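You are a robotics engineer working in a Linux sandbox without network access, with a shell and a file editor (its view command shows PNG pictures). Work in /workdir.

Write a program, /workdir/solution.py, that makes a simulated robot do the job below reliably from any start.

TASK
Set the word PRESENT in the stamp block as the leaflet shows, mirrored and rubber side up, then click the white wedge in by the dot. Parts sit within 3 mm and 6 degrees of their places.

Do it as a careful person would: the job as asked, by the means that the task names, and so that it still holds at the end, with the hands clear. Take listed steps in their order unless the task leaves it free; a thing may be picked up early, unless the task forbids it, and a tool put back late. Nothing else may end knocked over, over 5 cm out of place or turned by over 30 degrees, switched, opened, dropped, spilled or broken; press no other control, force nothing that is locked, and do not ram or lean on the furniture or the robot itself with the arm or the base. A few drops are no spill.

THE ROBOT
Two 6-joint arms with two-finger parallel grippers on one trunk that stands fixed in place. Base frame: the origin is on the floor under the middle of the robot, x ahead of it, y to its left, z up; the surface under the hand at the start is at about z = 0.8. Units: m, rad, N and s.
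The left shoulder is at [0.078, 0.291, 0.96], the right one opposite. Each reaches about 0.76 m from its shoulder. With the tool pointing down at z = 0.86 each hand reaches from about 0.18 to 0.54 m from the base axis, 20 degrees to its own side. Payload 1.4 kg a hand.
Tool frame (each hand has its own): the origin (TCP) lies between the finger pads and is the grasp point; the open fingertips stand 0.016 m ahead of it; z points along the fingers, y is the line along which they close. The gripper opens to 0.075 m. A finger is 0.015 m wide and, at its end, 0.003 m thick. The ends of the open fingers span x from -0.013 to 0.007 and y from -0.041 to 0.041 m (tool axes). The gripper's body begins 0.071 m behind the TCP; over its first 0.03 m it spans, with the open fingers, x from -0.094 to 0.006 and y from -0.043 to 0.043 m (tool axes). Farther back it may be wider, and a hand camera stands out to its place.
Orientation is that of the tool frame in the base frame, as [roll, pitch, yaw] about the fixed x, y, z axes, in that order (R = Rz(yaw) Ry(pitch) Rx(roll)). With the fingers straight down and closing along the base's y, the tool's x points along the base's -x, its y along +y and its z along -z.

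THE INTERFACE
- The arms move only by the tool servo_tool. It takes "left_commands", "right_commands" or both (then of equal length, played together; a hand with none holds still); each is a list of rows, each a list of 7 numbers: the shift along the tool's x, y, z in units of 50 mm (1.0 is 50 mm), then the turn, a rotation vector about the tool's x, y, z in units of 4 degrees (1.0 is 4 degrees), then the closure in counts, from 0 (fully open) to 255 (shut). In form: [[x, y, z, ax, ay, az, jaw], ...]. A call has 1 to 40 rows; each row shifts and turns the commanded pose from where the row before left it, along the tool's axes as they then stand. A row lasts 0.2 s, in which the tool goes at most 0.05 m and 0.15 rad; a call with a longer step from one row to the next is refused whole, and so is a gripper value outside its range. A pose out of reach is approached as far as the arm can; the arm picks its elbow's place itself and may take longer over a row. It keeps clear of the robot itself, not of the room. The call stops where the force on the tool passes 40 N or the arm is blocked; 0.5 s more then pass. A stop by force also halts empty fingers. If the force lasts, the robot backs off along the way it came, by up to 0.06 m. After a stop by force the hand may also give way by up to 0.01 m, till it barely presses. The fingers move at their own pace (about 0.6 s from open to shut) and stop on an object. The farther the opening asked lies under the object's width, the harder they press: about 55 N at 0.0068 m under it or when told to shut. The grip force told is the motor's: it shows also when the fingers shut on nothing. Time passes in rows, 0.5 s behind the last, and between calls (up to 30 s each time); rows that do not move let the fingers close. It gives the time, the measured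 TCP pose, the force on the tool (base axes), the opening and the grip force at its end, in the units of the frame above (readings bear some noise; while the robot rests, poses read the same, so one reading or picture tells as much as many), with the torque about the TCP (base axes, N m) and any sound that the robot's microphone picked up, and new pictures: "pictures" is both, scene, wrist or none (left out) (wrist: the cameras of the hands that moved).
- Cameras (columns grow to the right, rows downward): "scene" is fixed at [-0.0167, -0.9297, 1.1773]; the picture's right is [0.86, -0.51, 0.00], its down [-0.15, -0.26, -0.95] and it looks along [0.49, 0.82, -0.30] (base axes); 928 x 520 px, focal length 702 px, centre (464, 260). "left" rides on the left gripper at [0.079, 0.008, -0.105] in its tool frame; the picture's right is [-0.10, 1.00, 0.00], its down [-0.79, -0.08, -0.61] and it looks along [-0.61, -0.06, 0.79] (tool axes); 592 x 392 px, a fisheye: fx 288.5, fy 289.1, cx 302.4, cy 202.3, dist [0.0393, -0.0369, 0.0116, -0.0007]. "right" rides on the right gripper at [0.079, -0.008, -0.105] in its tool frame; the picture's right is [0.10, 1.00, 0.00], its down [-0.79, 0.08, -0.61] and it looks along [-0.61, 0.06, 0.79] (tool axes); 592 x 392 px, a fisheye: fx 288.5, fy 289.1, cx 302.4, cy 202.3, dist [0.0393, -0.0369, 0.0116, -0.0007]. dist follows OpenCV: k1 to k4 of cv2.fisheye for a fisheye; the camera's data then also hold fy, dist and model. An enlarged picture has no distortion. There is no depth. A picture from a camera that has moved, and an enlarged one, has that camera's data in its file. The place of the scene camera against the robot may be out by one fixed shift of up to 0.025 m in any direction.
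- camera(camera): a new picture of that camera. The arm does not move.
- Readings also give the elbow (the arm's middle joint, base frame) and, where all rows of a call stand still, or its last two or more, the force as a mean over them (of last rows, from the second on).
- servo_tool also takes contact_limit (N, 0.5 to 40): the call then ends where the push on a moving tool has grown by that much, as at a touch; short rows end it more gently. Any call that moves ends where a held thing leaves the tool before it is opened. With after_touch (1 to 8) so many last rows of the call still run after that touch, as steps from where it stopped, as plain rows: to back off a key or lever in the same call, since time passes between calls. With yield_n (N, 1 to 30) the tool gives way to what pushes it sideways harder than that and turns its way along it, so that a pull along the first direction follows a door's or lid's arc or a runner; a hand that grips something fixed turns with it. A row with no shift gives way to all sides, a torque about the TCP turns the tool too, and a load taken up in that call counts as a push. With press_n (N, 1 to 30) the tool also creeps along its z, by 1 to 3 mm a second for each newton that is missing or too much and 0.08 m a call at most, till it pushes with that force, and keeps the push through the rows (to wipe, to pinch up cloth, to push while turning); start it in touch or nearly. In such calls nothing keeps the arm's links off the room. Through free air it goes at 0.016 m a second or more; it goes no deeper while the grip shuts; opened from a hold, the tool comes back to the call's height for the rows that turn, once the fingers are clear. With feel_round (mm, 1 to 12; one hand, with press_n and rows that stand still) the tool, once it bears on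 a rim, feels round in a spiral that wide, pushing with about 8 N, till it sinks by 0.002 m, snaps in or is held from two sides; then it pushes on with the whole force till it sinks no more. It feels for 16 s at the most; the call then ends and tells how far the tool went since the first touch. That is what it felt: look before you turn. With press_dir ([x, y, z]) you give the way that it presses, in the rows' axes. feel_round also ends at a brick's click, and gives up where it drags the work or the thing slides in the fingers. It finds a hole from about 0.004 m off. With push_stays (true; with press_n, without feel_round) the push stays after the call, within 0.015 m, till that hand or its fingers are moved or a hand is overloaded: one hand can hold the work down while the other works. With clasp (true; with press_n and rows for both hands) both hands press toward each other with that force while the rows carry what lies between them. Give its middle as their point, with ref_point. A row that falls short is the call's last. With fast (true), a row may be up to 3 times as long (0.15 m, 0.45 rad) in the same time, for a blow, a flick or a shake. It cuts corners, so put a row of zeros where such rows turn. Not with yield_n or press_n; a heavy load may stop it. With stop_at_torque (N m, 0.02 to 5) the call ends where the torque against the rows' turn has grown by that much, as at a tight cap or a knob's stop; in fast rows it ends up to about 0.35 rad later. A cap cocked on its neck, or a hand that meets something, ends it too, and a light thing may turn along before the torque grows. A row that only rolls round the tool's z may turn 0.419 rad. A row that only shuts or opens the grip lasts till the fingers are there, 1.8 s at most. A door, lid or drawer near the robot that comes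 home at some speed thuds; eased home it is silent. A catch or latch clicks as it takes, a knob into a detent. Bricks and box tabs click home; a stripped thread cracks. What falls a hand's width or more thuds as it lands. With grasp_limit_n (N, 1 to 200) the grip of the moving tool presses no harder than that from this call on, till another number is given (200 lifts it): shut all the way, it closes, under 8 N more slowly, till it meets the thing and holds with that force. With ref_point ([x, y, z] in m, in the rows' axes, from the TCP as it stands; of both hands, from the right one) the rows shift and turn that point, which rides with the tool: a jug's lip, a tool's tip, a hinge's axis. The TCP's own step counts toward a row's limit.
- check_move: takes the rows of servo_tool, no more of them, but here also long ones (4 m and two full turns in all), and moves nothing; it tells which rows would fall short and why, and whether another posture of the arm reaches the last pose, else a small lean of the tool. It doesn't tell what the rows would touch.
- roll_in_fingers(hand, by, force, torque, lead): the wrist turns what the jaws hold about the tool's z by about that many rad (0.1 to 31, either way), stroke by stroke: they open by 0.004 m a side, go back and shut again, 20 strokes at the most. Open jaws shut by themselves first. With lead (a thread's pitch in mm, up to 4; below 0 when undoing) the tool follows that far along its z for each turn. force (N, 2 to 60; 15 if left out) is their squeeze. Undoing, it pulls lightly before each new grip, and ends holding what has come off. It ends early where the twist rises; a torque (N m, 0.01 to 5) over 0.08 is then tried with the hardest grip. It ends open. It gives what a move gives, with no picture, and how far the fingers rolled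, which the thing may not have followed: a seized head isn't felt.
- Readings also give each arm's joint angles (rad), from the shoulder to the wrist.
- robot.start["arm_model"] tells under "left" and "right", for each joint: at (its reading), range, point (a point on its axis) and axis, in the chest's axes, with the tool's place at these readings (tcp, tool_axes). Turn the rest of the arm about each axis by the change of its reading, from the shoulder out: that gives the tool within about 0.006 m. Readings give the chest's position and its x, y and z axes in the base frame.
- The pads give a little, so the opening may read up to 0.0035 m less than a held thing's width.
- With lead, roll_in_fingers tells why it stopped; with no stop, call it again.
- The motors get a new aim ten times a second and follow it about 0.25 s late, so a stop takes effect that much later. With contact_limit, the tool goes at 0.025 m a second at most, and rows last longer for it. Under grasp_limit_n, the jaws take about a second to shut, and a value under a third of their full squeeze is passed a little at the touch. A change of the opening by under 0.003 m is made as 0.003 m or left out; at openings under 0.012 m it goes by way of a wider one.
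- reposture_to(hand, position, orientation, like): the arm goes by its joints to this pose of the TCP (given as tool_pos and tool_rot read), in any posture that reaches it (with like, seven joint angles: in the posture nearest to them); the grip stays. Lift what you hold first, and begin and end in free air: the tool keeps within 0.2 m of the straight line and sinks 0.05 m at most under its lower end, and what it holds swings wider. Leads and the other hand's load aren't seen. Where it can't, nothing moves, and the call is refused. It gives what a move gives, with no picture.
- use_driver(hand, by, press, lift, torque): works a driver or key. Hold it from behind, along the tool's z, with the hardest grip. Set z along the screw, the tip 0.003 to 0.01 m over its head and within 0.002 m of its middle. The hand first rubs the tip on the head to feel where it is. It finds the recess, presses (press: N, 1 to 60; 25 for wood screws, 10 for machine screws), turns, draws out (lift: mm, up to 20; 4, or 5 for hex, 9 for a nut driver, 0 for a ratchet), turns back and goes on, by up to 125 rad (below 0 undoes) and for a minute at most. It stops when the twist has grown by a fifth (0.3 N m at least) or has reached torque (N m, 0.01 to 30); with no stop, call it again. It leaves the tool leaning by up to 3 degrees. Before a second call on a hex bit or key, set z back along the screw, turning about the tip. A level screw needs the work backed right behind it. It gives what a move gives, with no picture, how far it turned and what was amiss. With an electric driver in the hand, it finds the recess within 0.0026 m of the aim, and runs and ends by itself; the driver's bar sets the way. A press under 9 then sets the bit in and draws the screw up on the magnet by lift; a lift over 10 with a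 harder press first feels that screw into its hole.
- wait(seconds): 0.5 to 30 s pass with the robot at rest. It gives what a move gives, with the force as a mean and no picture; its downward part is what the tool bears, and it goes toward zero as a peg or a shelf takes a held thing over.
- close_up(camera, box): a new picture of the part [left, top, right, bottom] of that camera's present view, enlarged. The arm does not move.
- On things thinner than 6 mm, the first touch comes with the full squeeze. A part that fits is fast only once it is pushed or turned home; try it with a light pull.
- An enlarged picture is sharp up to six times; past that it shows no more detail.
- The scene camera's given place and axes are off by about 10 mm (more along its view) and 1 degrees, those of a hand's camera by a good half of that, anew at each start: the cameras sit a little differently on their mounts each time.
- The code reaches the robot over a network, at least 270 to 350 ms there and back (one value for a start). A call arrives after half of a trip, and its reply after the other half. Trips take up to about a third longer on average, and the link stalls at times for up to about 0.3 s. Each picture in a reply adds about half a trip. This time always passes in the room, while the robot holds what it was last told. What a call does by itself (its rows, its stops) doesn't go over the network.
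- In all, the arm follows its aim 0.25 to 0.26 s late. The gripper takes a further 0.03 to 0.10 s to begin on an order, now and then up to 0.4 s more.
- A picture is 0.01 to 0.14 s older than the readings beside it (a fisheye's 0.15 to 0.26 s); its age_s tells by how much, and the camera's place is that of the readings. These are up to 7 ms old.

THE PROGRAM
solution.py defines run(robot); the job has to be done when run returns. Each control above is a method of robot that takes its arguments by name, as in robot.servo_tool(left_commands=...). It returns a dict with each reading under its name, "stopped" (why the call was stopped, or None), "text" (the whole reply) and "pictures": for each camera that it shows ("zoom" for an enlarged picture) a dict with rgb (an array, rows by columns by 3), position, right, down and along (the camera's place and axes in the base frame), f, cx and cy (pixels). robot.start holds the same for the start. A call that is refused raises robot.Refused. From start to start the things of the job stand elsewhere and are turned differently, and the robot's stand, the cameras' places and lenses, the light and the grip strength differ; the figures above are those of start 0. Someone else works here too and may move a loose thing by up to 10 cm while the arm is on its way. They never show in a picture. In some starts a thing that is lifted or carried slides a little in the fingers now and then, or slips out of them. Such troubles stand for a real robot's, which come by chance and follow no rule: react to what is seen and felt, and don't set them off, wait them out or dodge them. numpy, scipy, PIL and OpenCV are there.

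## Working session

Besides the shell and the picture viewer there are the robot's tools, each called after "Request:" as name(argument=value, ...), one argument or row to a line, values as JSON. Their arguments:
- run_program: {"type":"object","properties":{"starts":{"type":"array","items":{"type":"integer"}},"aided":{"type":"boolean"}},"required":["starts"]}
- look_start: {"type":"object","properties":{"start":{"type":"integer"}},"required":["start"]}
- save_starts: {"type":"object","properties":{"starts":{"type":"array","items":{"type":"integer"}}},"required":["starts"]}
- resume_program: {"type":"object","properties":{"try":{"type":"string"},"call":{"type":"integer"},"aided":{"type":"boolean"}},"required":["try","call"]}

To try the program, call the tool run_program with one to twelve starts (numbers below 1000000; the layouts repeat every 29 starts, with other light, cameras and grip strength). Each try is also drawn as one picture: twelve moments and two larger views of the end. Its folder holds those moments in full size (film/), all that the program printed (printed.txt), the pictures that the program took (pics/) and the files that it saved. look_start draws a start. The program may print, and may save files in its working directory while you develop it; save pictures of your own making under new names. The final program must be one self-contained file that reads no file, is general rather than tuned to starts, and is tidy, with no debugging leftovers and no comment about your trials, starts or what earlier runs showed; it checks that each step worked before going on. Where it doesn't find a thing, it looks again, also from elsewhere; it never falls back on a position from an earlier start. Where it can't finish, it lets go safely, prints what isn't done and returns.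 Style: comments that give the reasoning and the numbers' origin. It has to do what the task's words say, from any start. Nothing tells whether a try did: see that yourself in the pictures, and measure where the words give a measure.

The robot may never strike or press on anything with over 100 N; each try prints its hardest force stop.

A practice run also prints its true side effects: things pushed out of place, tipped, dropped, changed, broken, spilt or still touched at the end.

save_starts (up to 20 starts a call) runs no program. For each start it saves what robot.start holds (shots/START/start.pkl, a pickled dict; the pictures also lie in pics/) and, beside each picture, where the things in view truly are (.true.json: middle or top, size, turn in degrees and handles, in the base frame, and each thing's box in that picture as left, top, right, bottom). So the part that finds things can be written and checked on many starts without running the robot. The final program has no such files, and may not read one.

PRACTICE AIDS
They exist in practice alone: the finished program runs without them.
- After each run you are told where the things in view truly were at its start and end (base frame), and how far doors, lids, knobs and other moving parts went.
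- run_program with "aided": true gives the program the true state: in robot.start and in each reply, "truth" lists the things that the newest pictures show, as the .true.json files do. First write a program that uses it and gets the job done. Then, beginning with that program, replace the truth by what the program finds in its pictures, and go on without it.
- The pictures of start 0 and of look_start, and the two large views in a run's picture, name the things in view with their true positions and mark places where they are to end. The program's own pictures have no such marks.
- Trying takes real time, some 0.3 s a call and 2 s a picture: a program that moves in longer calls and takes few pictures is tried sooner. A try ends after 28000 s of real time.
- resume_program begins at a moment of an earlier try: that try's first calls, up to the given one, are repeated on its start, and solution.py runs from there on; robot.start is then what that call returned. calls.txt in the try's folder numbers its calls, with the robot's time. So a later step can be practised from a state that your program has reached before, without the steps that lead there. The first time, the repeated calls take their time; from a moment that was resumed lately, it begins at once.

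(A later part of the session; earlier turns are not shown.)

```bash
cd /workdir; cat src/2_things.py src/3_view.py
```

```text
# ---------------------------------------------------------------------------------------------
# The things, as measured in close-ups
# ---------------------------------------------------------------------------------------------

BLOCK_X, BLOCK_Y = 0.025, 0.0875                  # half sizes
SLOT_X, SLOT_Y, SLOT_Z = 0.0116, 0.0686, -0.009   # half sizes, and the floor
BOARD_MID, BOARD_X, BOARD_Y, BOARD_Z = -0.03, 0.105, 0.23, -0.024
TABLE_Z = -0.033
DOT_Y, DOT_RADIUS = -0.078, 0.0052
CLEAT_X, CLEAT_Y, CLEAT_Z = 0.033, 0.096, -0.016  # the cleats round the block's corners
PART_Y = 0.011                                    # every part is 22 mm across the slot

# Colour as hue (degrees) and saturation in the plane of View.chroma.
COLOURS = {"orange": (62, 1.36), "blue": (250, 0.82), "red": (31, 1.17), "green": (137, 0.74),
           "yellow": (80, 1.42), "teal": (202, 0.69), "pink": (11, 0.69), "purple": (316, 0.51)}
BOARD_COLOUR = np.array([160.0, 142.0, 112.0])    # in a picture of middling brightness and cast
BOARD_CHROMA = np.array([0.095, 0.247])

# The rubber letters seen from above, hence mirrored: loops of x, y in tenths of a millimetre.
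GLYPHS = {
    "T": ["-67,85 67,85 67,55 17,55 17,-85 -17,-85 -17,55 -67,55"],
    "N": ["-84,85 -48,85 -48,-25 54,85 84,85 84,-85 48,-85 48,25 -54,-85 -84,-85"],
    "E": ["-56,85 59,85 59,-85 -59,-85 -59,-55 18,-55 18,-15 -54,-15 -54,15 18,15 18,55 -56,55"],
    "S": ["-9,86 -32,80 -46,71 -46,34 -21,50 -6,55 12,51 17,41 10,29 -26,7 -45,-10 -54,-38 -48,-59 "
          "-34,-75 -18,-83 4,-86 30,-80 52,-66 52,-24 31,-43 8,-54 -10,-51 -17,-38 -10,-25 28,-1 "
          "45,14 54,40 50,58 34,76 16,83"],
    "R": ["72,85 4,85 -13,78 -26,67 -35,51 -36,26 -31,11 -14,-6 -74,-85 -30,-85 6,-34 20,-21 36,-19 "
          "36,-85 72,-85", "36,53 36,16 20,16 6,22 1,34 5,46 18,53"],
    "P": ["62,85 -8,85 -27,82 -43,75 -55,63 -63,45 -62,17 -54,2 -41,-9 -22,-15 24,-18 24,-85 62,-85",
          "22,52 22,16 -7,16 -17,20 -23,33 -18,47 -4,52"],
    "L": ["14,85 47,85 47,-85 -48,-85 -48,-53 14,-53"],
    "A": ["-10,85 10,85 78,-85 46,-85 27,-41 -27,-41 -46,-85 -78,-85", "0,32 13,-6 -13,-6"],
}

# The leaflet's order, from the slot's far end to the dot: letter, colour, width.
WORD = [("T", "orange", 0.018), ("N", "blue", 0.021), ("E", "red", 0.016), ("S", "green", 0.015),
        ("E", "red", 0.016), ("R", "yellow", 0.019), ("P", "teal", 0.017), ("wedge", None, 0.014)]
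SPARES = [("L", "pink", 0.014), ("A", "purple", 0.020)]


def ground(points):
    """Height of the table, the board, the cleats or the block under the points."""
    x, y = np.abs(points[..., 0]), np.abs(points[..., 1])
    z = np.where((np.abs(points[..., 0] - BOARD_MID) < BOARD_X) & (y < BOARD_Y), BOARD_Z, TABLE_Z)
    z = np.where((x < CLEAT_X) & (y < CLEAT_Y) & (y > SLOT_Y) & (x > 0.008), CLEAT_Z, z)
    z = np.where((x < BLOCK_X) & (y < BLOCK_Y), 0.0, z)
    # The slot counts as a little larger, or a part seen slightly off in it would be put on its rim.
    return np.where((x < SLOT_X + 0.0012) & (y < SLOT_Y + 0.002), SLOT_Z, z)


class Fixture:
    """The edges of the block and its board, against which every picture is placed."""

    def __init__(self):
        turn = np.arange(16) * np.pi / 8
        dot = np.c_[DOT_RADIUS * np.cos(turn), DOT_Y + DOT_RADIUS * np.sin(turn), np.full(16, 0.0008)]
        groups = {"rim": outline(rectangle(BLOCK_X, BLOCK_Y, 0), 0.003),
                  "foot": outline(rectangle(BLOCK_X, BLOCK_Y, BOARD_Z + 0.001), 0.004),
                  "slot": outline(rectangle(SLOT_X, SLOT_Y, 0), 0.003),
                  "floor": outline(rectangle(SLOT_X, SLOT_Y, SLOT_Z), 0.005),
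                  "dot": outline(dot, 0.01),
                  "board": outline(rectangle(BOARD_X, BOARD_Y, BOARD_Z, BOARD_MID), 0.008),
                  "board foot": outline(rectangle(BOARD_X, BOARD_Y, TABLE_Z + 0.0018, BOARD_MID), 0.012)}
        self.edges = np.vstack(list(groups.values()))
        self.names = np.concatenate([[name] * len(edges) for name, edges in groups.items()])
        self.short = np.abs(self.edges[:, 3]) > 0.5             # those across the slot
        self.solids = [solid(grid((BOARD_MID - BOARD_X, BOARD_MID + BOARD_X), (-BOARD_Y, BOARD_Y),
                                  (TABLE_Z, BOARD_Z)))]
        for s in (1, -1):
            self.solids += [solid(grid((s * SLOT_X, s * BLOCK_X), (-BLOCK_Y, BLOCK_Y), (BOARD_Z, 0))),
                            solid(grid((-BLOCK_X, BLOCK_X), (s * SLOT_Y, s * BLOCK_Y), (BOARD_Z, 0)))]
            self.solids += [solid(grid((s * 0.008, s * CLEAT_X), (t * SLOT_Y, t * CLEAT_Y), (BOARD_Z, CLEAT_Z)))
                            for t in (1, -1)]


FIXTURE = Fixture()
BODY, OUTSIDE, PLATE, RUBBER = range(4)           # what a spot of a picture may show
CORNER, PLATE_FOOT, LETTER_FOOT, LETTER_TOP = range(4)             # kinds of edges
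BODY_TOP, PLATE_TOP = 0.0088, 0.0105              # of a stamp, from its middle


class Part:
    """A stamp or the wedge. Its frame: x along its width, y up the letter, z to the rubber side."""

    def __init__(self, name, colour, width):
        self.name, self.colour = name, colour
        self.pose = None                          # where it was last seen; None once it is lifted
        self.lost = True                          # it is neither there nor in a hand
        self.detail = 0                           # pixels to the millimetre in the picture that gave the pose
        self.seated = False
        self.tried = []                           # hands and tool orientations that failed to take it
        self.sought = []                          # from where it has been looked for
        self.symmetric = name in ("N", "wedge")   # alike after a half turn about z
        a, b = width / 2, PART_Y
        if colour:    # a body with a chamfered foot, then a pale plate, then the rubber letter
            c, top, taper, inset = 0.012, BODY_TOP, 0.0012, 0.0012
        else:         # the wedge tapers on all sides toward its foot
            c, top, taper, inset = 0.01025, 0.01025, 0.0045, 0.003
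        self.half = np.array([a, b, c])
        rings = [rectangle(a - inset, b - inset, -c), rectangle(a, b, taper - c), rectangle(a, b, top)]
        plate = [rectangle(a - 0.001, b - 0.001, z) for z in (BODY_TOP, PLATE_TOP)] * bool(colour)
        self.pieces = [solid(np.vstack(piece)) for piece in (rings, plate) if piece]
        self.solid = solid(np.vstack(rings + plate))
        loops = [np.array([pair.split(",") for pair in loop.split()], np.float32) * 1e-4
                 for loop in GLYPHS.get(name, [])]

        # Points on its edges, each with its kind and the normals of the two faces that meet there.
        edges = [outline(ring, 0.002) for ring in rings]
        edges += [segment(p, q, 0.002) for low, high in zip(rings, rings[1:]) for p, q in zip(low, high)]
        edges, body = np.vstack(edges), self.pieces[0]
        self.skin = np.vstack([edges[:, :3], rectangle(a * 0.6, b * 0.7, c)])
        groups = [(edges, CORNER, body[np.argsort(-(edges[:, :3] @ body[:, :3].T + body[:, 3]))[:, :2], :3])]
        raised = [(ring, PLATE_FOOT) for ring in plate[:1]]
        for k, loop in enumerate(loops):          # anticlockwise, but a hole clockwise
            loop = loop if (cv2.contourArea(loop * 1e3, True) > 0) == (k == 0) else loop[::-1]
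            for z, kind in ((PLATE_TOP, LETTER_FOOT), (c, LETTER_TOP)):
                raised.append((np.c_[loop, np.full(len(loop), z)], kind))
        for ring, kind in raised:
            edges = outline(ring, 0.002)
            groups.append((edges, kind, np.stack(np.broadcast_arrays(np.cross(edges[:, 3:], UP), UP), 1)))
        self.edges = np.vstack([edges for edges, _, _ in groups])
        self.kinds = np.concatenate([[kind] * len(edges) for edges, kind, _ in groups])
        self.faces = np.vstack([faces for _, _, faces in groups])

        # Spots on its faces: place, normal and what they show.
        spread = np.linspace(-0.75, 0.75, 4)
        heights = (top + taper - c) / 2 + spread * (top - taper + c) / 2
        spots = [(grid(spread * (a - inset), spread * (b - inset), [-c]), -UP, BODY)]
        for s in (1, -1):
            spots += [(grid([s * a], spread * b, heights), (s, 0, 0), BODY),
                      (grid(spread * a, [s * b], heights), (0, s, 0), BODY)]
            if colour:
                spots += [(grid([s * (a - 0.001)], spread * b, [0.0098]), (s, 0, 0), PLATE),
                          (grid(spread * a, [s * (b - 0.001)], [0.0098]), (0, s, 0), PLATE)]
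        if not colour:
            spots.append((grid(spread * a, spread * b, [top]), UP, BODY))
        if loops:
            points = grid(np.linspace(0.0018 - a, a - 0.0018, 9), np.linspace(0.0018 - b, b - 0.0018, 12), [0])
            inside = np.array([[cv2.pointPolygonTest(loop * 1e3, (x * 1e3, y * 1e3), True) for loop in loops]
                               for x, y, _ in points])             # in mm
            inside = (inside * ([1] + [-1] * (len(loops) - 1))).min(1)
            spots += [(points[inside > 0.3] + c * UP, UP, RUBBER), (points[inside < -0.5] + 0.011 * UP, UP, PLATE)]
        self.spots = np.vstack([points for points, _, _ in spots])
        self.normals = np.vstack([np.tile(normal, (len(points), 1)) for points, normal, _ in spots])
        self.shows = np.concatenate([[shows] * len(points) for points, _, shows in spots])

    @property
    def on_block(self):
        return self.pose is not None and not self.lost and ground(self.pose[:3, 3]) > CLEAT_Z

    def settled(self, T):
        """The pose raised or lowered until the part rests on what is under it."""
        points = apply(T, self.skin * 0.999)
        T = T.copy()
        T[..., 2, 3] += (ground(points) - points[..., 2]).max(-1)
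        return T


def finger_solids(opening):
    """The gripper as far as it shows in its own camera (tool frame)."""
    # Sections of a finger: z, front x, back x, thickness.
    sections = [(0.016, 0.006, -0.006, 0.003), (-0.012, 0.007, -0.027, 0.008), (-0.062, 0.008, -0.07, 0.027)]
    solids = [solid(grid((-0.094, 0.008), (-0.06, 0.06), (-0.1, -0.058)))]
    for s, pair in product((1, -1), zip(sections, sections[1:])):
        solids.append(solid([[x, s * y, z] for z, front, back, thick in pair for x in (front, back)
                             for y in (opening / 2, opening / 2 + thick)]))
    return solids
# ---------------------------------------------------------------------------------------------
# Pictures
# ---------------------------------------------------------------------------------------------

NUDGES = twist(np.eye(6) * 1e-5)
CUT_OFF = 248                                      # a brighter pixel may be overexposed: 255 less the grain


def sample(image, pixels):
    """The image between its pixels, at places given in an array of any shape."""
    flat = np.asarray(pixels, np.float32).reshape(-1, 2)
    sheet = np.resize(flat, (len(flat) // 1024 + 1, 1024, 2))      # remap wants a 2-D table
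    values = cv2.remap(image, sheet, None, cv2.INTER_LINEAR, borderMode=cv2.BORDER_REPLICATE)
    channels = image.shape[2:]
    return values.reshape((-1,) + channels)[:len(flat)].reshape(pixels.shape[:-1] + channels)


def blur(image, sigma):
    return cv2.GaussianBlur(image, (0, 0), sigma)


class View:
    """A picture of a hand camera, with the camera's pose and the fingers that stand in it."""

    def __init__(self, picture, camera_pose, fingers):
        self.rgb = picture["rgb"].astype(np.float32)
        self.focal = np.array([picture["f"], picture.get("fy", picture["f"])])
        self.centre = np.array([picture["cx"], picture["cy"]])
        self.dist = picture["dist"] if picture.get("model") == "fisheye" else None
        self.pose = camera_pose
        self.fingers = fingers                    # solids in the camera's frame
        self.placed = False                       # whether the block and board in it bear that pose out
        self.board_colour = BOARD_COLOUR          # until balance() has measured it

    @property
    def eye(self):
        return self.pose[:3, 3]

    @property
    def dazzled(self):
        """Whether it is so overexposed that the board, too, comes out about white."""
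        return self.board_colour[1] > CUT_OFF

    @cached_property
    def tone(self):
        """The root of the brightness, in which the grain is about as strong in shade as in light."""
        return np.sqrt(blur(self.rgb, max(0.6, self.focal[0] / 1100)) + 4)

    @cached_property
    def grain(self):
        """The steepness of the tone where the picture shows no edge."""
        return np.median(norm(self.tone[2::3, ::3] - self.tone[:-2:3, ::3], axis=-1)) / 2 + 0.004

    def bend(self, angle):
        """The distance from the picture's centre, in focal lengths, of a ray at this angle."""
        if self.dist is None:
            return np.tan(np.minimum(angle, 1.5))
        return angle * (1 + angle ** 2 * np.polyval(self.dist[::-1], angle ** 2))

    def pixels(self, points):
        local = (points - self.eye) @ self.pose[:3, :3]
        off_axis = np.hypot(local[..., :1], local[..., 1:2]) + 1e-12
        return local[..., :2] / off_axis * self.bend(np.arctan2(off_axis, local[..., 2:])) * self.focal + self.centre

    def sees(self, points, solids=()):
        """Which points lie in the picture, behind neither the fingers nor the given solids."""
        pixels = self.pixels(points)
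        ok = ((pixels > 4) & (pixels < np.array(self.rgb.shape[1::-1]) - 5)).all(-1)
        if self.dist is not None:
            ok &= norm(pixels - self.centre, axis=-1) < 296         # the fisheye's corners are black
        ok &= ~hidden(self.eye, points, carried(self.pose, self.fingers), skin=0.002)
        return ok & ~hidden(self.eye, points, solids)

    def scale(self, point):
        """Pixels to the millimetre at that point."""
        return self.focal[0] / norm(point - self.eye) / 1000

    def balance(self):
        """Measures the board's colour, against which all others are judged."""
        points = grid(np.linspace(-0.13, 0.07, 21), np.linspace(-0.22, 0.22, 45), [BOARD_Z])
        points = points[self.sees(points, FIXTURE.solids)]
        if len(points) > 20:
            colour = np.median(sample(self.rgb, self.pixels(points)), 0)
            # Overexposure cuts off its red first and its blue last, so the blue tells what is lost.
            whole = np.maximum(colour, BOARD_COLOUR * colour[2] / BOARD_COLOUR[2])
            self.board_colour = np.where(colour > CUT_OFF, whole, colour)

    def chroma(self, rgb):
        """Log ratios red/green and yellow/blue, zero on grey, and log brightness against the board."""
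        logs = np.log((rgb + 6) / (self.board_colour + 6))
        return logs @ np.array([[1, 0.5], [-1, 0.5], [0, -1]]) + BOARD_CHROMA, logs.mean(-1)

    def likeness(self, rgb, colour):
        """How far each pixel looks like a part's body, like anything else, like plate, like rubber."""
        chroma, brightness = self.chroma(rgb)
        saturation = norm(chroma, axis=-1)
        if colour is None:
            # The wedge is paler than the board, though its shaded sides take on the board's tint.
            shaded = ramp(saturation, 0.45, 0.35) * ramp(brightness, -0.15, -0.3)
            body = np.maximum(ramp(saturation, 0.22, 0.14), shaded) * ramp(brightness, -1.3, -0.9)
        else:
            hue, full = COLOURS[colour]
            along = chroma @ [np.cos(rad(hue)), np.sin(rad(hue))]
            across = chroma @ [-np.sin(rad(hue)), np.cos(rad(hue))]
            # A red that is cut off may be as high as the board's, and the hue that much less yellow.
            across -= across.clip(0, (rgb[..., 0] > CUT_OFF) * max(0, np.log(self.board_colour[0] / CUT_OFF)))
            body = ramp(along / full, 0.4, 0.65) * ramp(np.abs(across), 0.26, 0.14)
        dull = ramp(saturation, 0.6, 0.4)
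        return np.stack([body, 1 - body, dull * ramp(brightness, -0.9, -0.4), dull * ramp(brightness, -0.5, -0.9)])

    def edge_normals(self, T, edges):
        """Where the edges of a thing at pose T show, and the picture's direction across them."""
        pixels = self.pixels(apply(T, edges[:, :3]))
        along = unit(self.pixels(apply(T, edges[:, :3] + 1e-4 * edges[:, 3:])) - pixels)
        return pixels, along[:, ::-1] * [1, -1]

    def edge_slopes(self, T, edges, pixels, normals):
        """How those edges move across themselves as the thing shifts and turns in its own frame."""
        return np.einsum("kij,ij->ik", self.pixels(apply(T @ NUDGES, edges[:, :3])) - pixels, normals) * 1e5


def profiles(image, pixels, normals, offsets, length=1.5):
    """The image along each normal, averaged over a short piece of the edge."""
    along = normals[:, ::-1] * [1, -1]
    places = pixels[:, None] + normals[:, None] * offsets[:, None]
    return np.mean([sample(image, places + along[:, None] * t) for t in np.linspace(-length, length, 5)], 0)


def nearest_peak(response, offsets, spread):
    """Place and height of each row's strongest peak, near ones being preferred."""
    rows = np.arange(len(response))
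    before, middle, after = response[:, :-2], response[:, 1:-1], response[:, 2:]
    peaks = np.where((middle >= before) & (middle >= after), middle, 0)
    k = (peaks * np.exp(-0.5 * (offsets[1:-1] / spread) ** 2)).argmax(1)
    a, b, c = before[rows, k], middle[rows, k], after[rows, k]
    between = np.clip(0.5 * (a - c) / np.minimum(a - 2 * b + c, -1e-9), -0.5, 0.5)
    return offsets[k + 1] + between * (offsets[1] - offsets[0]), peaks[rows, k]


def find_edges(view, pixels, normals, reach, length=1.5):
    """The offset (pixels) and steepness (tone to the pixel) of the edge within reach of each place."""
    step = max(0.5, reach / 12)
    offsets = np.arange(-np.ceil(reach / step) - 2, np.ceil(reach / step) + 3) * step
    tones = profiles(view.tone, pixels, normals, offsets, length)
    return nearest_peak(norm(tones[:, 2:] - tones[:, :-2], axis=-1) / (2 * step), offsets[1:-1], 0.7 * reach)


def robust_step(slopes, offsets, weights, scale, prior, pull):
    """Least squares that drop offsets far beyond scale; prior (information) draws the step to pull."""
    step = np.zeros(len(prior))
    for slack in (4, 2, 1, 1, 1):
        w = weights / (1 + ((offsets - slopes @ step) / (scale * slack)) ** 2) ** 2 / scale ** 2
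        information = slopes.T @ (slopes * w[:, None]) + prior
        step = np.linalg.solve(information, slopes.T @ (w * offsets) + prior @ pull)
    return step, information


def firmness(spread, axes=np.eye(3)):
    """The information of a shift and a turn that are known to these spreads along the given axes."""
    both = np.kron(np.eye(2), axes)
    return both @ np.diag(1 / np.asarray(spread) ** 2) @ both.T
```

```bash
cd /workdir; cat src/4_find.py
```

```text
# ---------------------------------------------------------------------------------------------
# Finding a part's pose
# ---------------------------------------------------------------------------------------------

def resting_turns(leaning):
    """Orientations 15 degrees apart: flat on each face and, if leaning, also resting on an edge."""
    tilts = rad(np.arange(0, 360, 15 if leaning else 90))
    turns = np.concatenate([rot(0, tilts), rot(1, tilts), rot(1, np.pi / 2) @ rot(2, tilts)])
    turns = turns[np.unique(turns[:, 2].round(3) + 0.0, axis=0, return_index=True)[1]]
    return (rot(2, rad(np.arange(0, 360, 15)))[:, None] @ turns).reshape(-1, 3, 3)


def lean(T):
    """The angle by which a part is off resting flat on a face."""
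    return np.arccos(np.abs(T[..., 2, :3]).max(-1).clip(0, 1))


def flattened(T, up=UP):
    """The pose turned the shortest way until a face looks straight up."""
    along = up @ T[:3, :3]
    axis = np.abs(along).argmax()
    about = unit(np.cross(T[:3, axis] * np.sign(along[axis]), up))
    turn = Rotation.from_rotvec(about * np.arccos(min(1, abs(along[axis])))).as_matrix()
    return pose(turn @ T[:3, :3], T[:3, 3])


def by_a_step(point, radius):
    """Whether a part within radius (mm) of the point could lean on a step of the ground."""
    span = np.linspace(-1, 1, 5) * (radius + 14) / 1000
    return np.ptp(ground(point + grid(span, span, [0]))) > 0


def facing(part, eyes):
    """For eyes in the part's frame: which edges show, which of them border it, and how squarely
    each spot is seen."""
    turned = np.einsum("...ei,efi->...ef", unit(eyes[..., None, :] - part.edges[:, :3]), part.faces) > 0.05
    one, both = turned[..., 0] != turned[..., 1], turned.all(-1)
    shown = np.select([part.kinds == CORNER, part.kinds == LETTER_TOP], [one | both, one & turned[..., 1]], both)
    square = np.einsum("...si,si->...s", unit(eyes[..., None, :] - part.spots), part.normals).clip(0)
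    return shown, one & (part.kinds == CORNER), square


def feature_maps(view, part, axes, distance, half, solids):
    """A square of the picture, as a camera with these axes would show it at a pixel to the
    millimetre: four maps of likeness, then eight of straight sharp edges, one for each direction."""
    span = (np.arange(6 * half + 3) - 3 * half - 1) / 3000          # worked out three times finer
    points = view.eye + np.stack(np.broadcast_arrays(span, span[:, None], distance), -1) @ axes.T
    pixels = view.pixels(points)
    tone = sample(view.tone, pixels)
    size = (2 * half + 1,) * 2
    maps = [cv2.resize(m, size, interpolation=cv2.INTER_AREA) for m in view.likeness(tone ** 2 - 4, part.colour)]
    dx, dy = (cv2.Sobel(tone, -1, *order, scale=1 / 8) for order in ((1, 0), (0, 1)))
    for angle in np.arange(8) * np.pi / 8:
        c, s = np.cos(angle), np.sin(angle)
        y, x = np.mgrid[-6:7, -6:7]
        line = np.exp(-0.5 * ((x * c + y * s) / 0.6) ** 2 - 0.5 * ((y * c - x * s) / 3) ** 2)
        line = (line / line.sum()).astype(np.float32)
        across = norm(cv2.filter2D(dy * np.float32(c) - dx * np.float32(s), -1, line.T[::-1]), axis=-1)
        along = cv2.filter2D(norm(dx * np.float32(c) + dy * np.float32(s), axis=-1), -1, line.T[::-1])
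        sharp = (across - blur(across, 4)).clip(0)                  # leaves out soft shadows
        maps.append(blur(cv2.dilate(sharp / (sharp + along + 0.02), np.ones((3, 3))), 1.5)[1::3, 1::3])
    maps = np.array(maps, np.float32)
    seen = view.sees(points[1::3, 1::3].reshape(-1, 3), solids).reshape(size)
    return np.where(seen, maps, np.float32([0.5] * 4 + [0.2] * 8)[:, None, None])


def rough_poses(view, part, turns, near, radius, solids=()):
    """Slides the part in each orientation over the picture as a template, within radius (mm) of a
    point. Gives each one's best score and pose; how far off it is, this cannot tell."""
    ahead = unit(near - view.eye)
    right = unit(np.cross(ahead, view.pose[:3, 1]))
    axes, distance = np.c_[right, np.cross(ahead, right), ahead], norm(near - view.eye)
    half = radius + 24                             # no part reaches 24 mm from its middle
    maps = feature_maps(view, part, axes, distance, half, solids)

    def project(points):
        local = points @ np.swapaxes(turns, 1, 2) @ axes
        return local[..., :2] * 1000 * distance / (distance + local[..., 2:])

    shown, border, square = facing(part, (view.eye - near) @ turns)
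    places = project(part.edges[:, :3])
    along = project(part.edges[:, :3] + 1e-4 * part.edges[:, 3:]) - places
    direction = np.round(np.arctan2(along[..., 1], along[..., 0]) * 8 / np.pi).astype(int) % 8
    length = shown * norm(along, axis=-1)
    terms = [(places, 4 + direction, length / length.sum(1, keepdims=True)),
             (project(part.spots), part.shows, square / square.sum(1, keepdims=True) * (1 if part.colour else 0.3))]
    if part.colour:
        terms.append((places + 2 * unit(places), OUTSIDE, 0.6 * border / border.sum(1, keepdims=True)))
    side = 2 * half + 1
    cells = np.hstack([(kind * side + half + at[..., 1].round()) * side + half + at[..., 0].round()
                       for at, kind, _ in terms]).astype(int)
    weights = np.hstack([weight for _, _, weight in terms])
    rows, columns = np.nonzero(weights)
    used, which = np.unique(cells[rows, columns], return_inverse=True)
    templates = sparse.csr_matrix((weights[rows, columns].astype(np.float32), (rows, which)))
    shifts = np.array([s for s in product(range(-radius, radius + 1), repeat=2) if np.hypot(*s) <= radius])
    scores = templates @ maps.ravel()[used[:, None] + shifts @ [1, side]]
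    rays = np.c_[shifts[scores.argmax(1)] / 1000, np.full(len(turns), distance)] @ axes.T
    return scores.max(1), pose(turns, view.eye + rays)


def difference(part, A, B):
    """How far the part's corners lie apart between two poses."""
    corners = grid((-1, 1), (-1, 1), (-1, 1)) * part.half
    twins = [corners, corners * [-1, -1, 1]][:1 + part.symmetric]
    return min(norm(apply(A, corners) - apply(B, twin), axis=-1).max() for twin in twins)


def ranked(entries):
    """Tuples that begin with a score, the highest first."""
    return sorted(entries, key=lambda entry: -entry[0])


def distinct(part, found):
    """Pairs of score and pose, the best first, without those that nearly repeat a better one."""
    kept = []
    for score, T in ranked(found):
        if all(difference(part, T, other) > 0.005 for _, other in kept):
            kept.append((score, T))
    return kept


def shown_edges(view, part, T, solids):
    """The indices of the part's edge points that the view shows, and which of them border it."""
    eye = apply(inv(T), [view.eye])[0]
    shown, border, _ = facing(part, eye)
    shown &= ~hidden(eye, part.edges[:, :3], part.pieces)
    shown[shown] = view.sees(apply(T, part.edges[shown, :3]), solids)
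    return np.flatnonzero(shown), border[shown]


def match_edges(view, part, T, solids, reach):
    """Looks within reach (mm) of each shown edge point for an edge with the right colours on its
    two sides. Gives the points, the offsets (mm), their slopes, how clear each find is and how much
    it counts."""
    shown, border = shown_edges(view, part, T, solids)
    edges, kinds, (wall, floor) = part.edges[shown], part.kinds[shown], np.swapaxes(part.faces[shown], 0, 1)
    scale = view.scale(T[:3, 3])
    pixels, normals = view.edge_normals(T, edges)
    # The normals are to point away from the body's colour, or away from the dark letter.
    inward = np.select([kinds[:, None] == PLATE_FOOT, kinds[:, None] == LETTER_FOOT],
                       [wall - floor, floor - wall], -wall - floor)
    normals *= -np.sign(((view.pixels(apply(T, edges[:, :3] + 1e-4 * inward)) - pixels) * normals).sum(1))[:, None]

    width = (0.55 if part.colour else 1.1) * scale                 # pixels; the wedge's edges are faint but long
    reach, beside = max(1.5, reach * scale), max(1.5, width)
    step = max(0.5, reach / 14)
    side = int(np.ceil(beside / step))
    count = int(np.ceil(reach / step)) + 1
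    offsets = np.arange(-count - side, count + side + 1) * step
    tones = profiles(view.tone, pixels, normals, offsets, 1.1 * width)
    slope = norm(np.gradient(tones, step, axis=1), axis=-1)
    steepness = slope[:, side:-side]
    body, light = view.likeness(tones ** 2 - 4, part.colour)[BODY], np.log(tones.mean(-1))
    inner, outer = body[:, :-2 * side], body[:, 2 * side:]
    crease, letter = ((kinds == CORNER) & ~border)[:, None], (kinds >= LETTER_FOOT)[:, None]
    if part.colour:
        right = np.where(crease, inner * outer, inner * (1 - 0.85 * outer))
        right = np.where(letter, (1 - inner) * ramp(light[:, 2 * side:] - light[:, :-2 * side], 0, 0.12), right)
        worth = np.where(crease[:, 0], 0.4, 1)     # light may fall alike on the two faces of a crease
    else:
        # The white wedge takes on the tints round it, and the paper is white too. But its edges
        # are sharp, which shadows and the marks on the paper are not.
        right = 0.6 + 0.4 * np.where(crease, np.maximum(inner, outer), inner * (1 - 0.5 * outer))
        steepness = (steepness - 0.65 * (slope[:, :-2 * side] + slope[:, 2 * side:])).clip(0)
        # The crease of a face seen edge-on would only count that face's outline twice.
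        sight = unit(apply(inv(T), [view.eye]) - edges[:, :3])
        square = np.minimum((sight * wall).sum(1), (sight * floor).sum(1))
        worth = np.where(crease[:, 0], 0.8 * ramp(square, 0.08, 0.25), 1)
    offset, _ = nearest_peak(steepness * (0.03 + right), offsets[side:-side], 0.7 * reach)
    at = np.arange(len(offset)), np.round(offset / step).astype(int).clip(-count, count) + count
    clarity = ramp(steepness[at] / view.grain, 1.5, 5) * ramp(right[at], 0.05, 0.5)
    slopes = view.edge_slopes(T, edges, pixels, normals)
    return apply(T, edges[:, :3]), offset / scale, slopes / scale, clarity, worth * min(1, scale / 3)


def fit_part(view, part, T, rule, prior, solids, reaches=(2.5, 1.5, 1.0, 0.7)):
    """The pose near T whose edges fit the picture, drawn by prior to the pose that rule(T) gives."""
    for reach in reaches:
        _, offsets, slopes, clarity, worth = match_edges(view, part, T, solids, reach)
        R, aim = T[:3, :3], rule(T)
        slopes = (slopes.reshape(-1, 2, 3) @ R.T).reshape(-1, 6)
        pull = untwist(pose(aim[:3, :3] @ R.T, aim[:3, 3] - T[:3, 3]))
        step, _ = robust_step(slopes, offsets, 0.3 * clarity * worth, reach / 3, prior, pull)
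        T = pose(twist(step)[:3, :3] @ R, T[:3, 3] + step[:3])
    return T


def fit_resting(view, part, T, solids):
    """Refines the pose of a part that lies on the ground, flat or leaning as it is in T."""
    if lean(T) > 0.05:
        T = fit_part(view, part, T, part.settled, firmness((0.01, 0.01, 0.002, 0.2, 0.2, 0.3)), solids)
    if lean(T) <= 0.05:
        T = fit_part(view, part, T, lambda A: part.settled(flattened(A)),
                     firmness((0.01, 0.01, 0.0005, 0.01, 0.01, 0.3)), solids)
    return T


def count_edges(view, part, T, solids):
    """How many of the part's edge points the picture shows just where this pose has them, how
    many it plainly lacks, and how many are in view. Along the ground, edges may fade in the shade."""
    points, offsets, _, clarity, worth = match_edges(view, part, T, solids, 1.0)
    offsets = np.abs(offsets) * min(1, view.scale(T[:3, 3]) / 2)
    near = ramp(offsets, 0.6, 0.25) if part.colour else ramp(offsets, 0.45, 0.15)
    raised = points[:, 2] > apply(T, part.skin)[:, 2].min() + 0.0012
    return clarity * near @ worth, (1 - clarity) * raised @ worth, worth.sum()


def edge_share(view, part, T, solids):
    found, _, total = count_edges(view, part, T, solids)
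    return found / (total + 8)                     # a few points alone prove little


def face_share(view, part, T, solids):
    """The share of a stamp's faces that show in their colours, which have to end at its outline."""
    _, border, weights = facing(part, apply(inv(T), [view.eye])[0])
    rim = apply(T, part.edges[border, :3])
    ahead, outward = unit(T[:3, 3] - view.eye), rim - T[:3, 3]
    points = np.vstack([apply(T, part.spots), rim + 0.0015 * unit(outward - np.outer(outward @ ahead, ahead))])
    shows, weights = np.r_[part.shows, np.full(len(rim), OUTSIDE)], np.r_[weights, np.full(len(rim), 0.5)]
    right = view.likeness(sample(view.rgb, view.pixels(points)), part.colour)[shows, np.arange(len(points))]
    weights *= view.sees(points, solids) * min(1, view.scale(T[:3, 3]) / 3)
    return right @ weights / (weights.sum() + 4)


def merit(view, part, T, solids):
    """One score for a resting pose. Leaning is less likely than lying flat."""
    if part.colour:                                # faces count only as far as edges bear them out
        edges = edge_share(view, part, T, solids)
        score = (edges + min(face_share(view, part, T, solids), edges + 0.25)) / 2
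    else:
        # The wedge's box fits either way round, and by shares it would do as well to leave the taper
        # unexplained. Hence a sum, scaled so that its top's 36 points alone come to 0.6. A wide
        # picture is too coarse for lacking edges to tell anything.
        found, lacking, _ = count_edges(view, part, T, solids)
        score = 0.34 + (found - lacking * ramp(view.scale(T[:3, 3]), 2, 4)) / 140
    return score - 0.03 * (lean(T) > 0.1)


def locate(view, part, near, radius, solids):
    """Resting poses within radius (mm) of a point, as pairs of score and pose, the best first."""
    def refined(T):
        T = fit_resting(view, part, T, solids)
        return merit(view, part, T, solids), T

    leaning, eye = by_a_step(near, radius), view.eye
    scores, poses = rough_poses(view, part, resting_turns(leaning), near, radius)
    starts = []
    for T in poses[np.argsort(0.02 * (lean(poses) > 0.1) - scores)[:400]]:
        ray = T[:3, 3] - eye
        for _ in range(3):                         # along the line of sight, onto what it rests on
            T[:3, 3] = eye + ray * (part.settled(T)[2, 3] - eye[2]) / ray[2]
        if all(difference(part, T, other) > 0.005 for other in starts):
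            starts.append(T)
            if len(starts) == (16 if leaning else 7):
                break
    found = ranked(map(refined, starts))
    # The same box may also lie the other way round.
    return distinct(part, found + [refined(found[0][1] @ pose(rot(axis, np.pi))) for axis in range(3)])


def locate_held(view, part, tool, held, solids, just_gripped):
    """How well a held part's edges fit and its pose in the tool frame, given where it was before."""
    def refine(start, spread, reaches=(2, 1.5, 1, 0.7, 0.7)):
        T = fit_part(view, part, start, lambda _: start, firmness(spread, tool[:3, :3]), solids, reaches)
        return edge_share(view, part, T, solids), inv(tool) @ T

    before = tool @ held
    stayed = refine(before, (0.0005, 0.0005, 0.0005, 0.01, 0.015, 0.01), (1.2, 0.7, 0.7))
    # Between flat pads it can only slide along them and turn about the line of closing.
    play = 0.02 if np.abs(held[1, :3]).max() > 0.97 else 0.15
    turns = (tool @ pose(rot(1, rad(np.arange(-60, 61, 6)))) @ held)[:, :3, :3]
    scores, poses = rough_poses(view, part, turns, before[:3, 3], 10, solids)
    starts = [before, *poses[np.argsort(-scores)[:4]]]
    if stayed[0] < 0.7:                            # the block's colour can mislead the template
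        aside = unit(np.cross(tool[:3, 1], view.eye - before[:3, 3]))
        starts += [pose(R, before[:3, 3] + shift * aside) for R in turns[6:15:2] for shift in (-0.004, 0, 0.004)]
    slid = [refine(T, (0.003, 0.001, 0.003, play, 0.1, play)) for T in starts]
    slid.append(refine(poses[len(poses) // 2], (0.003, 0.001, 0.003, 0.01, 0.015, 0.01)))     # with no turn
    # In the shadow over the slot a false pose can gain a tenth, the more the farther it may go;
    # a true slip gains far more. A turn shows least, above all on the plain wedge, so it has to
    # gain up to a quarter more, unless the closing fingers may just have turned a stamp.
    doubt = 0 if just_gripped and part.colour else 0.25
    gains = [score - stayed[0] - 0.08 - 10 * difference(part, now, held)
             - doubt * ramp(norm(untwist(now @ inv(held))[3:]), 0, rad(10)) for score, now in slid]
    return slid[np.argmax(gains)] if max(gains) > 0 else stayed


def locate_near(view, part, T, solids):
    """Score and pose of a part that still lies as in T, but may seem shifted by the arm's error.
    It is not put back on the ground: from a flat angle that would magnify the error."""
    shifted = rough_poses(view, part, T[None, :3, :3], T[:3, 3], 8, solids)[1][0]
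    prior = firmness((0.0015, 0.0015, 0.0015, 0.02, 0.02, 0.08))
    poses = [fit_part(view, part, start, lambda _: start, prior, solids) for start in (T, shifted)]
    return ranked((merit(view, part, A, solids), A) for A in poses)[0]
```

```bash
cd /workdir; cat src/5_scene.py src/6_room.py; cat build.py
```

```text
# ---------------------------------------------------------------------------------------------
# Finding the fingers, the block, the leaflet and the loose parts
# ---------------------------------------------------------------------------------------------

# A finger's outline as its camera sees it (tool frame, y from the finger's inner face): down the
# outer front edge, across the tip and back up the inner rear edge.
FINGER_OUTLINE = np.array([[7.6, 20.3, -45], [6.5, 7.6, -11.7], [6.0, 3.0, 16], [6.0, 0.4, 16],
                           [-6.7, 0.4, 16.3], [-31.5, 0.4, -18]]) / 1000


def fit_mount(picture, side, opening):
    """The camera's true pose in the tool frame, from the open fingers' outlines; None if unclear."""
    corners = FINGER_OUTLINE + [0, opening / 2, 0]
    edges = np.vstack([segment(a, b, 0.002) for a, b in zip(corners, corners[1:])])
    edges = np.vstack([edges, edges * [1, -1, 1, -1, 1, -1]])
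    view = View(picture, nominal_mount(side), [])
    light = view.tone.mean(2)
    pixels, normals = view.edge_normals(np.eye(4), edges)
    inward = view.pixels(np.c_[np.full(len(edges), -0.005), np.sign(edges[:, 1]) * (opening / 2 + 0.006),
                               np.full(len(edges), -0.02)]) - pixels
    outward = -np.sign(np.median((inward * normals).sum(1)))
    # The mount may be out by some 5 mm, and by more along the view: try all shifts to 3 times that.
    shifts = grid(np.arange(-14, 15), np.arange(-14, 15), np.arange(-24, 25, 3)) / 1000 @ view.pose[:3, :3].T
    places, beside = view.pixels(edges[::3, :3] + shifts[:, None]), 1.5 * outward * normals[::3]
    contrast = (sample(light, places + beside) - sample(light, places - beside)).clip(-1, 3).mean(1)
    T = pose(p=shifts[contrast.argmax()])
    for reach in (3, 2, 1.5, 1.5):
        pixels, normals = view.edge_normals(T, edges)
        offsets = np.arange(-reach - 1, reach + 1.1, 0.25)
        rise = np.gradient(profiles(light, pixels, normals, offsets), axis=1) * 4 * outward
        offset, steepness = nearest_peak(rise, offsets, reach)
        slopes = view.edge_slopes(T, edges, pixels, normals)
        step, _ = robust_step(slopes, offset, 0.3 * ramp(steepness, 0.1, 1), reach / 5,
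                              firmness([0.02] * 3 + [0.01] * 3), untwist(inv(T)))
        T = T @ twist(step)
    fitting = (np.abs(offset - slopes @ step) < 0.5) & (steepness > 0.3)
    return inv(T) @ view.pose if fitting.mean() > 0.65 else None


def plan_view(view, xs, ys, z):
    """The picture laid onto a level plane, rows along x: its points, colours and what is seen."""
    points = grid(xs, ys, [z])
    shape = (len(xs), len(ys))
    return (points.reshape(shape + (3,)), sample(view.rgb, view.pixels(points)).reshape(shape + (3,)),
            view.sees(points).reshape(shape))


def guess_block(view):
    """Likely poses of the block in a view posed in the base frame: a reddish bar on a yellowish board."""
    cell = 0.004
    points, rgb, seen = plan_view(view, np.arange(0.15, 0.85, cell), np.arange(-0.55, 0.55, cell), 0.8 - TABLE_Z - 0.01)
    logs = np.log(rgb + 6)
    red = (logs[..., 0] - logs[..., 1]).clip(0, 0.45)
    yellow = (logs[..., 0] - logs[..., 2]).clip(0, 0.45)
    red, yellow = (np.where(seen, m, m[seen].mean()).astype(np.float32) for m in (red, yellow))
    found = []
    for yaw in rad(np.arange(-30, 31, 6)):
        x, y, _ = (grid(np.arange(-45, 46), np.arange(-72, 73), [0]) * cell @ rot(2, yaw)).T.reshape(3, 91, 145)
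        score = 0
        for image, outside in ((red, np.maximum(np.abs(x) - BLOCK_X, np.abs(y) - BLOCK_Y)),
                               (yellow, np.maximum(np.abs(x - BOARD_MID) - BOARD_X, np.abs(y) - BOARD_Y))):
            inner, ring = outside < 0, (outside > 0.005) & (outside < 0.035)
            score = score + cv2.filter2D(image, -1, (inner / inner.sum() - ring / ring.sum()).astype(np.float32))
        best = np.unravel_index(score.argmax(), score.shape)
        found.append((score[best], pose(rot(2, yaw), points[best] + 0.01 * UP)))
    return [T for _, T in ranked(found)[:3]]


def slide_along(view, T, solids, spread):
    """The long edges fit as well at any shift along the slot, so the short ones are tried at each."""
    edges = FIXTURE.edges[FIXTURE.short]
    edges = edges[~hidden(view.eye, apply(T, edges[:, :3]), carried(T, solids))]
    shifts = np.arange(-80, 81) * 0.0005
    poses = T @ pose(p=np.outer(shifts, (0, 1, 0)))
    points = apply(poses, edges[:, :3])
    pixels = view.pixels(points)
    across = unit(view.pixels(apply(poses, edges[:, :3] + 1e-4 * edges[:, 3:])) - pixels)[..., ::-1] * [0.7, -0.7]
    steepness = norm(sample(view.tone, pixels + across) - sample(view.tone, pixels - across), axis=-1) / 1.4
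    seen = view.sees(points.reshape(-1, 3)).reshape(steepness.shape)
    votes = (seen * (ramp(steepness, 0.1, 0.6) - 0.3)).sum(1)
    # A shift has to win six points more than staying does, and yet more if it is beyond the spread.
    return poses[(votes - 6 * ramp(np.abs(shifts), 0, 0.004) - 0.15 * (shifts / spread) ** 2).argmax()]


def fit_fixture(view, covariance, solids, rough, ends):
    """How the block and board seem displaced in a view, the covariance of that, and the share of
    their edges that fit. If rough, their colours first draw the fit in from 30 pixels away.
    Without ends, only the edges along the slot are used."""
    T, prior = np.eye(4), np.linalg.inv(covariance)
    logs = np.log(view.tone ** 2 + 4)
    red, yellow = (logs[..., 0] - logs[..., 1]).clip(0, 0.45), (logs[..., 0] - logs[..., 2]).clip(-0.1, 0.4)
    for reach in (30, 24, 16, 10) * rough + (6, 4, 5, 3, 3):
        if reach == 5 and ends:
            T = slide_along(view, T, solids, np.sqrt(covariance[1, 1]))
        ok = view.sees(apply(T, FIXTURE.edges[:, :3]), carried(T, solids)) & (ends | ~FIXTURE.short)
        if reach > 6:                              # only where the block and the board end
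            far = (np.cross(FIXTURE.edges[:, 3:], UP) * (view.eye - FIXTURE.edges[:, :3])).sum(1) < 0
            ok &= np.isin(FIXTURE.names, ("foot", "board foot")) | np.isin(FIXTURE.names, ("rim", "board")) & far
        if ok.sum() < 30:
            return np.eye(4), covariance, 0.0
        edges = FIXTURE.edges[ok]
        pixels, normals = view.edge_normals(T, edges)
        if reach > 6:
            offsets = np.arange(-reach - 5.0, reach + 5.5)
            of_board = np.isin(FIXTURE.names[ok], ("board", "board foot"))[:, None]
            sums = np.where(of_board, *(profiles(m, pixels, normals, offsets) for m in (yellow, red))).cumsum(1)
            rise = (sums[:, :-10] + sums[:, 10:] - 2 * sums[:, 5:-5]) / 5
            offset, height = nearest_peak(rise, offsets[5:-5] + 0.5, reach)
            weights, scale = ramp(height, 0, 0.12) ** 2, reach / 6
        else:
            offset, steepness = find_edges(view, pixels, normals, reach)
            weights, scale = ramp(steepness, 0, 0.6) ** 2, reach / 4
        slopes = view.edge_slopes(T, edges, pixels, normals)
        # Neighbouring points of an edge err alike, so five count as one.
        step, information = robust_step(slopes, offset, weights / 5, scale, prior, untwist(inv(T)))
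        T = T @ twist(step)
    fits, short = (np.abs(offset - slopes @ step) < 1) & (weights > 0.1), FIXTURE.short[ok]
    # Overexposure may wash the board's outline out; that does not count against the fit.
    counted = fits | ~(np.isin(FIXTURE.names[ok], ("board", "board foot")) & (sample(view.rgb, pixels)[:, 1] > CUT_OFF))
    share = min((fits[kind].sum() + 4) / (counted[kind].sum() + 5) for kind in (short, ~short))
    return T, np.linalg.inv(information), share


# The leaflet's stand (origin in the middle of its foot): a sheet that leans back by 30 degrees.
LEAFLET_FOOT, LEAFLET_LENGTH, LEAFLET_HALF = -0.099, 0.309, 0.21
# Its brown drawings of the block, as corners in mm: to the left of its middle, and up the sheet.
LEAFLET_DRAWINGS = [[(192, 212), (102, 201), (105, 173), (194, 187)], [(87, 200), (-203, 200), (-203, 152), (87, 160)],
                    [(197, 77), (118, 69), (124, 17), (197, 26)], [(88, 103), (-48, 87), (-45, 45), (90, 63)],
                    [(-62, 88), (-199, 88), (-199, 49), (-62, 49)]]


def find_leaflet(views):
    """The pose of the leaflet's stand beside the board, and how well its drawings match."""
    across, up, _ = grid(np.arange(-200, 201, 12), np.arange(8, 240, 12), [0]).T
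    brown = np.array([any(cv2.pointPolygonTest(np.float32(d), (a, u), False) > 0 for d in LEAFLET_DRAWINGS)
                      for a, u in zip(across, up)]) * 1.0
    sheet = np.c_[LEAFLET_FOOT + up / 2000, across / 1000, 0.002 + up / 1000 * np.cos(rad(30))]
    centre = np.array([-0.04, -0.5, 0.0])
    for span in ((0.13, 0.12, 0.27), (0.02, 0.02, 0.05)):
        places = centre + grid(*(np.linspace(-s, s, 13) for s in span))
        poses = pose(rot(2, places[:, 2]), np.c_[places[:, :2], np.full(len(places), TABLE_Z)])
        points = apply(poses, sheet)
        match = 0
        for view in views:
            pixels = view.pixels(points)
            chroma, brightness = view.chroma(sample(blur(view.rgb, 1.5), pixels))
            height, width = view.rgb.shape[:2]
            seen = (brightness > -1.3) & (np.abs(pixels - [width / 2, height / 2]) < [width / 2, height / 2]).all(-1)
            looks_brown = ramp(chroma[..., 0], 0.06, 0.18)
            match = match + (seen * (looks_brown - 0.3) * (brown - brown.mean())).mean(1) / brown.var()
        centre = places[match.argmax()]
    return poses[match.argmax()], match.max()


def colour_spots(view, colours, solids):
    """For each colour, the places on or round the board where the picture shows a patch of it
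    that is about as large as a part. The wedge (None) stands out only against the bare board."""
    cell = 0.002
    points, rgb, seen = plan_view(view, np.arange(-0.26, 0.2, cell), np.arange(-0.36, 0.36, cell), -0.016)
    found = {}
    for colour in colours:
        patch = view.likeness(rgb, colour)[BODY] * seen
        if colour is None:
            behind = view.eye + (points - view.eye) * (BOARD_Z - view.eye[2]) / (-0.016 - view.eye[2])
            patch *= (ground(behind) > TABLE_Z) * (norm(view.chroma(rgb)[0], axis=-1) < 0.2)
            patch[patch > 0] *= ~hidden(view.eye, points[patch > 0], solids, 0.002)
            patch = cv2.morphologyEx(patch, cv2.MORPH_OPEN, np.ones((3, 3)))
        if colour == "orange":                     # the block's brown is much the same hue
            block = hidden(view.eye, (points - 0.007 * UP).reshape(-1, 3), FIXTURE.solids[1:], 0.002)
            patch *= 1 - 0.8 * block.reshape(seen.shape)
        amount = blur(patch, 0.008 / cell)
        peaks = (amount == cv2.dilate(amount, np.ones((11, 11)))) & (amount > 0.1)
        found[colour] = points[peaks][np.argsort(-amount[peaks])[:3]]
    return found
# ---------------------------------------------------------------------------------------------
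# What the arms must keep clear of
# ---------------------------------------------------------------------------------------------

TIP = grid((0.006, -0.0065), (0, 0.003), [0.016])  # a fingertip's corners; y from its inner face


def hand_balls(opening):
    """Balls (x, y, z, radius) in the tool frame that stand for the gripper and its camera. Away
    from the fingertips the radius includes room for a degree or two of error."""
    balls = []
    # Sections of a finger: z, rear x, thickness, radius.
    for z, back, thick, radius in ((0.016, -0.0065, 0.003, 0), (0.008, -0.012, 0.0045, 0), (0, -0.018, 0.006, 0),
                                   (-0.012, -0.027, 0.008, 0.001), (-0.026, -0.041, 0.013, 0.002),
                                   (-0.04, -0.057, 0.019, 0.003), (-0.051, -0.09, 0.022, 0.003)):
        xs = np.linspace(back, 0.006, 2 + int((0.006 - back) / 0.016))
        for s in (1, -1):
            balls += [(x, s * (opening / 2 + thick), z, radius) for x in xs]
            balls += [(x, s * opening / 2, z, radius) for x in (xs[0], xs[-1])]
    balls += [(*p, 0.005) for p in grid(np.linspace(-0.092, 0.004, 5), (-0.045, -0.022, 0, 0.022, 0.045), [-0.068])]
    balls += [(*p, 0.008) for p in grid((-0.09, -0.044, 0.002), (-0.042, 0.042), [-0.09])]
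    balls += [(x, y, z, 0.005) for x, z in ((0.099, -0.114), (0.082, -0.13), (0.086, -0.1)) for y in (-0.017, 0.017)]
    balls += [(x, 0, -0.116, 0.012) for x in (0.015, 0.04, 0.065)]
    balls += [(-0.044, 0, z, 0.038) for z in (-0.11, -0.14, -0.17)]
    return np.array(balls)


# Balls on the forearm and on the wrist's first link, by their place in the chain of links().
ARM_BALLS = {2: np.array([(x, 0, 0.06, 0.045) for x in (0.05, 0.1, 0.15, 0.2, 0.245)]),
             3: np.array([(0.035, 0, 0.04, 0.04), (0.074, 0, 0.06, 0.043), (0.074, 0, 0.0, 0.035)])}


def sheet_corners(leaflet):
    """The leaflet's sheet, taken as 14 mm thick so that it cannot slip between the hand's balls."""
    corners = grid((-0.006, 0.008), (-LEAFLET_HALF - 0.003, LEAFLET_HALF + 0.003), (0, LEAFLET_LENGTH))
    return apply(leaflet @ pose(rot(1, rad(30)), (LEAFLET_FOOT, 0, 0)), corners)


class Room:
    """The surroundings as convex solids."""

    def __init__(self, parts, leaflet, base, parked):
        """parts: those that stand in the way; base: the robot's; parked: the other hand's tool pose."""
        things = [grid((BOARD_MID - BOARD_X, BOARD_MID + BOARD_X), (-BOARD_Y, BOARD_Y), (-0.1, BOARD_Z)),
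                  grid((-BLOCK_X, BLOCK_X), (-BLOCK_Y, BLOCK_Y), (-0.1, 0)),
                  # The painter's things behind the board: pens and a lid close by, then a jar, then bottles.
                  grid((0.145, 0.5), (-0.6, 0.6), (-0.1, TABLE_Z + 0.02)),
                  grid((0.086, 0.5), (0.165, 0.26), (-0.1, TABLE_Z + 0.016)),
                  grid((0.135, 0.5), (0.08, 0.2), (-0.1, TABLE_Z + 0.09)),
                  grid((0.24, 0.5), (-0.6, 0.6), (-0.1, 0.25)),
                  apply(base, grid((0, 0.17), (-0.46, 0.46), (0.8, 0.9))),       # the beam that bears the arms
                  apply(parked, grid((-0.11, 0.11), (-0.07, 0.07), (-0.3, 0.03)))]
        things += [grid((-CLEAT_X, CLEAT_X), (s * SLOT_Y, s * CLEAT_Y), (-0.1, CLEAT_Z)) for s in (1, -1)]
        # The stand: its sheet, its foot plate, and the space between its two props.
        foot = grid((LEAFLET_FOOT, -LEAFLET_FOOT), (-LEAFLET_HALF, LEAFLET_HALF), (-0.1, 0.003))
        props = [(x, y, z) for x, z in ((LEAFLET_FOOT, 0), (0.03, 0.22), (-LEAFLET_FOOT, 0)) for y in (-0.135, 0.135)]
        things += [sheet_corners(leaflet), apply(leaflet, foot), apply(leaflet, props)]
        self.sheet = solid(sheet_corners(leaflet))
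        # A stamp's rubber is narrower than its body, so its box ends at the plate.
        boxes = [apply(part.pose, grid((-1, 1), (-1, 1), (-1, 0.9)) * part.half) for part in parts]
        self.fixed, self.loose = ([(corners.min(0) - 0.07, corners.max(0) + 0.07, solid(corners).astype(np.float32))
                                   for corners in group] for group in (things, boxes))

    def gaps(self, points, only_parts=False):
        """The distance of each point from the nearest solid, up to 7 cm."""
        flat = points.reshape(-1, 3).astype(np.float32)
        x, y, z = np.ascontiguousarray(flat.T)
        gaps = np.full_like(z, 0.07) if only_parts else np.minimum(z - TABLE_Z, 0.07)
        for low, high, planes in self.loose if only_parts else self.fixed + self.loose:
            near = np.flatnonzero((x > low[0]) & (x < high[0]) & (y > low[1]) & (y < high[1]) & (z < high[2]))
            beyond = planes[:, :3] @ flat[near].T + planes[:, 3:]
            gaps[near] = np.minimum(gaps[near], norm(beyond.clip(0), axis=0) + beyond.max(0).clip(None, 0))
        return gaps.reshape(points.shape[:-1])
import glob,sys,re
s='\n\n'.join(open(f).read().rstrip('\n')+'\n' for f in sorted(glob.glob('/workdir/src/*.py')))
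open('/workdir/sol.py','w').write(s+'\nfrom devlog import log,describe,show\n')
def strip(s):
    out=[];depth=0
    for l in s.split('\n'):
        if depth or l.lstrip().startswith('log('):
            depth+=l.count('(')-l.count(')'); continue
        out.append(l)
    return '\n'.join(out)
if 'final' in sys.argv: open('/workdir/solution.py','w').write(strip(s))
if 'dev' in sys.argv:
    open('/workdir/solution.py','w').write(s+"\nimport sys\nsys.path.insert(0,'/workdir')\nfrom devlog import log,describe,show\nimport rec,devlog\ndevlog.S=globals()\nrun=rec.wrap(run)\n")
```

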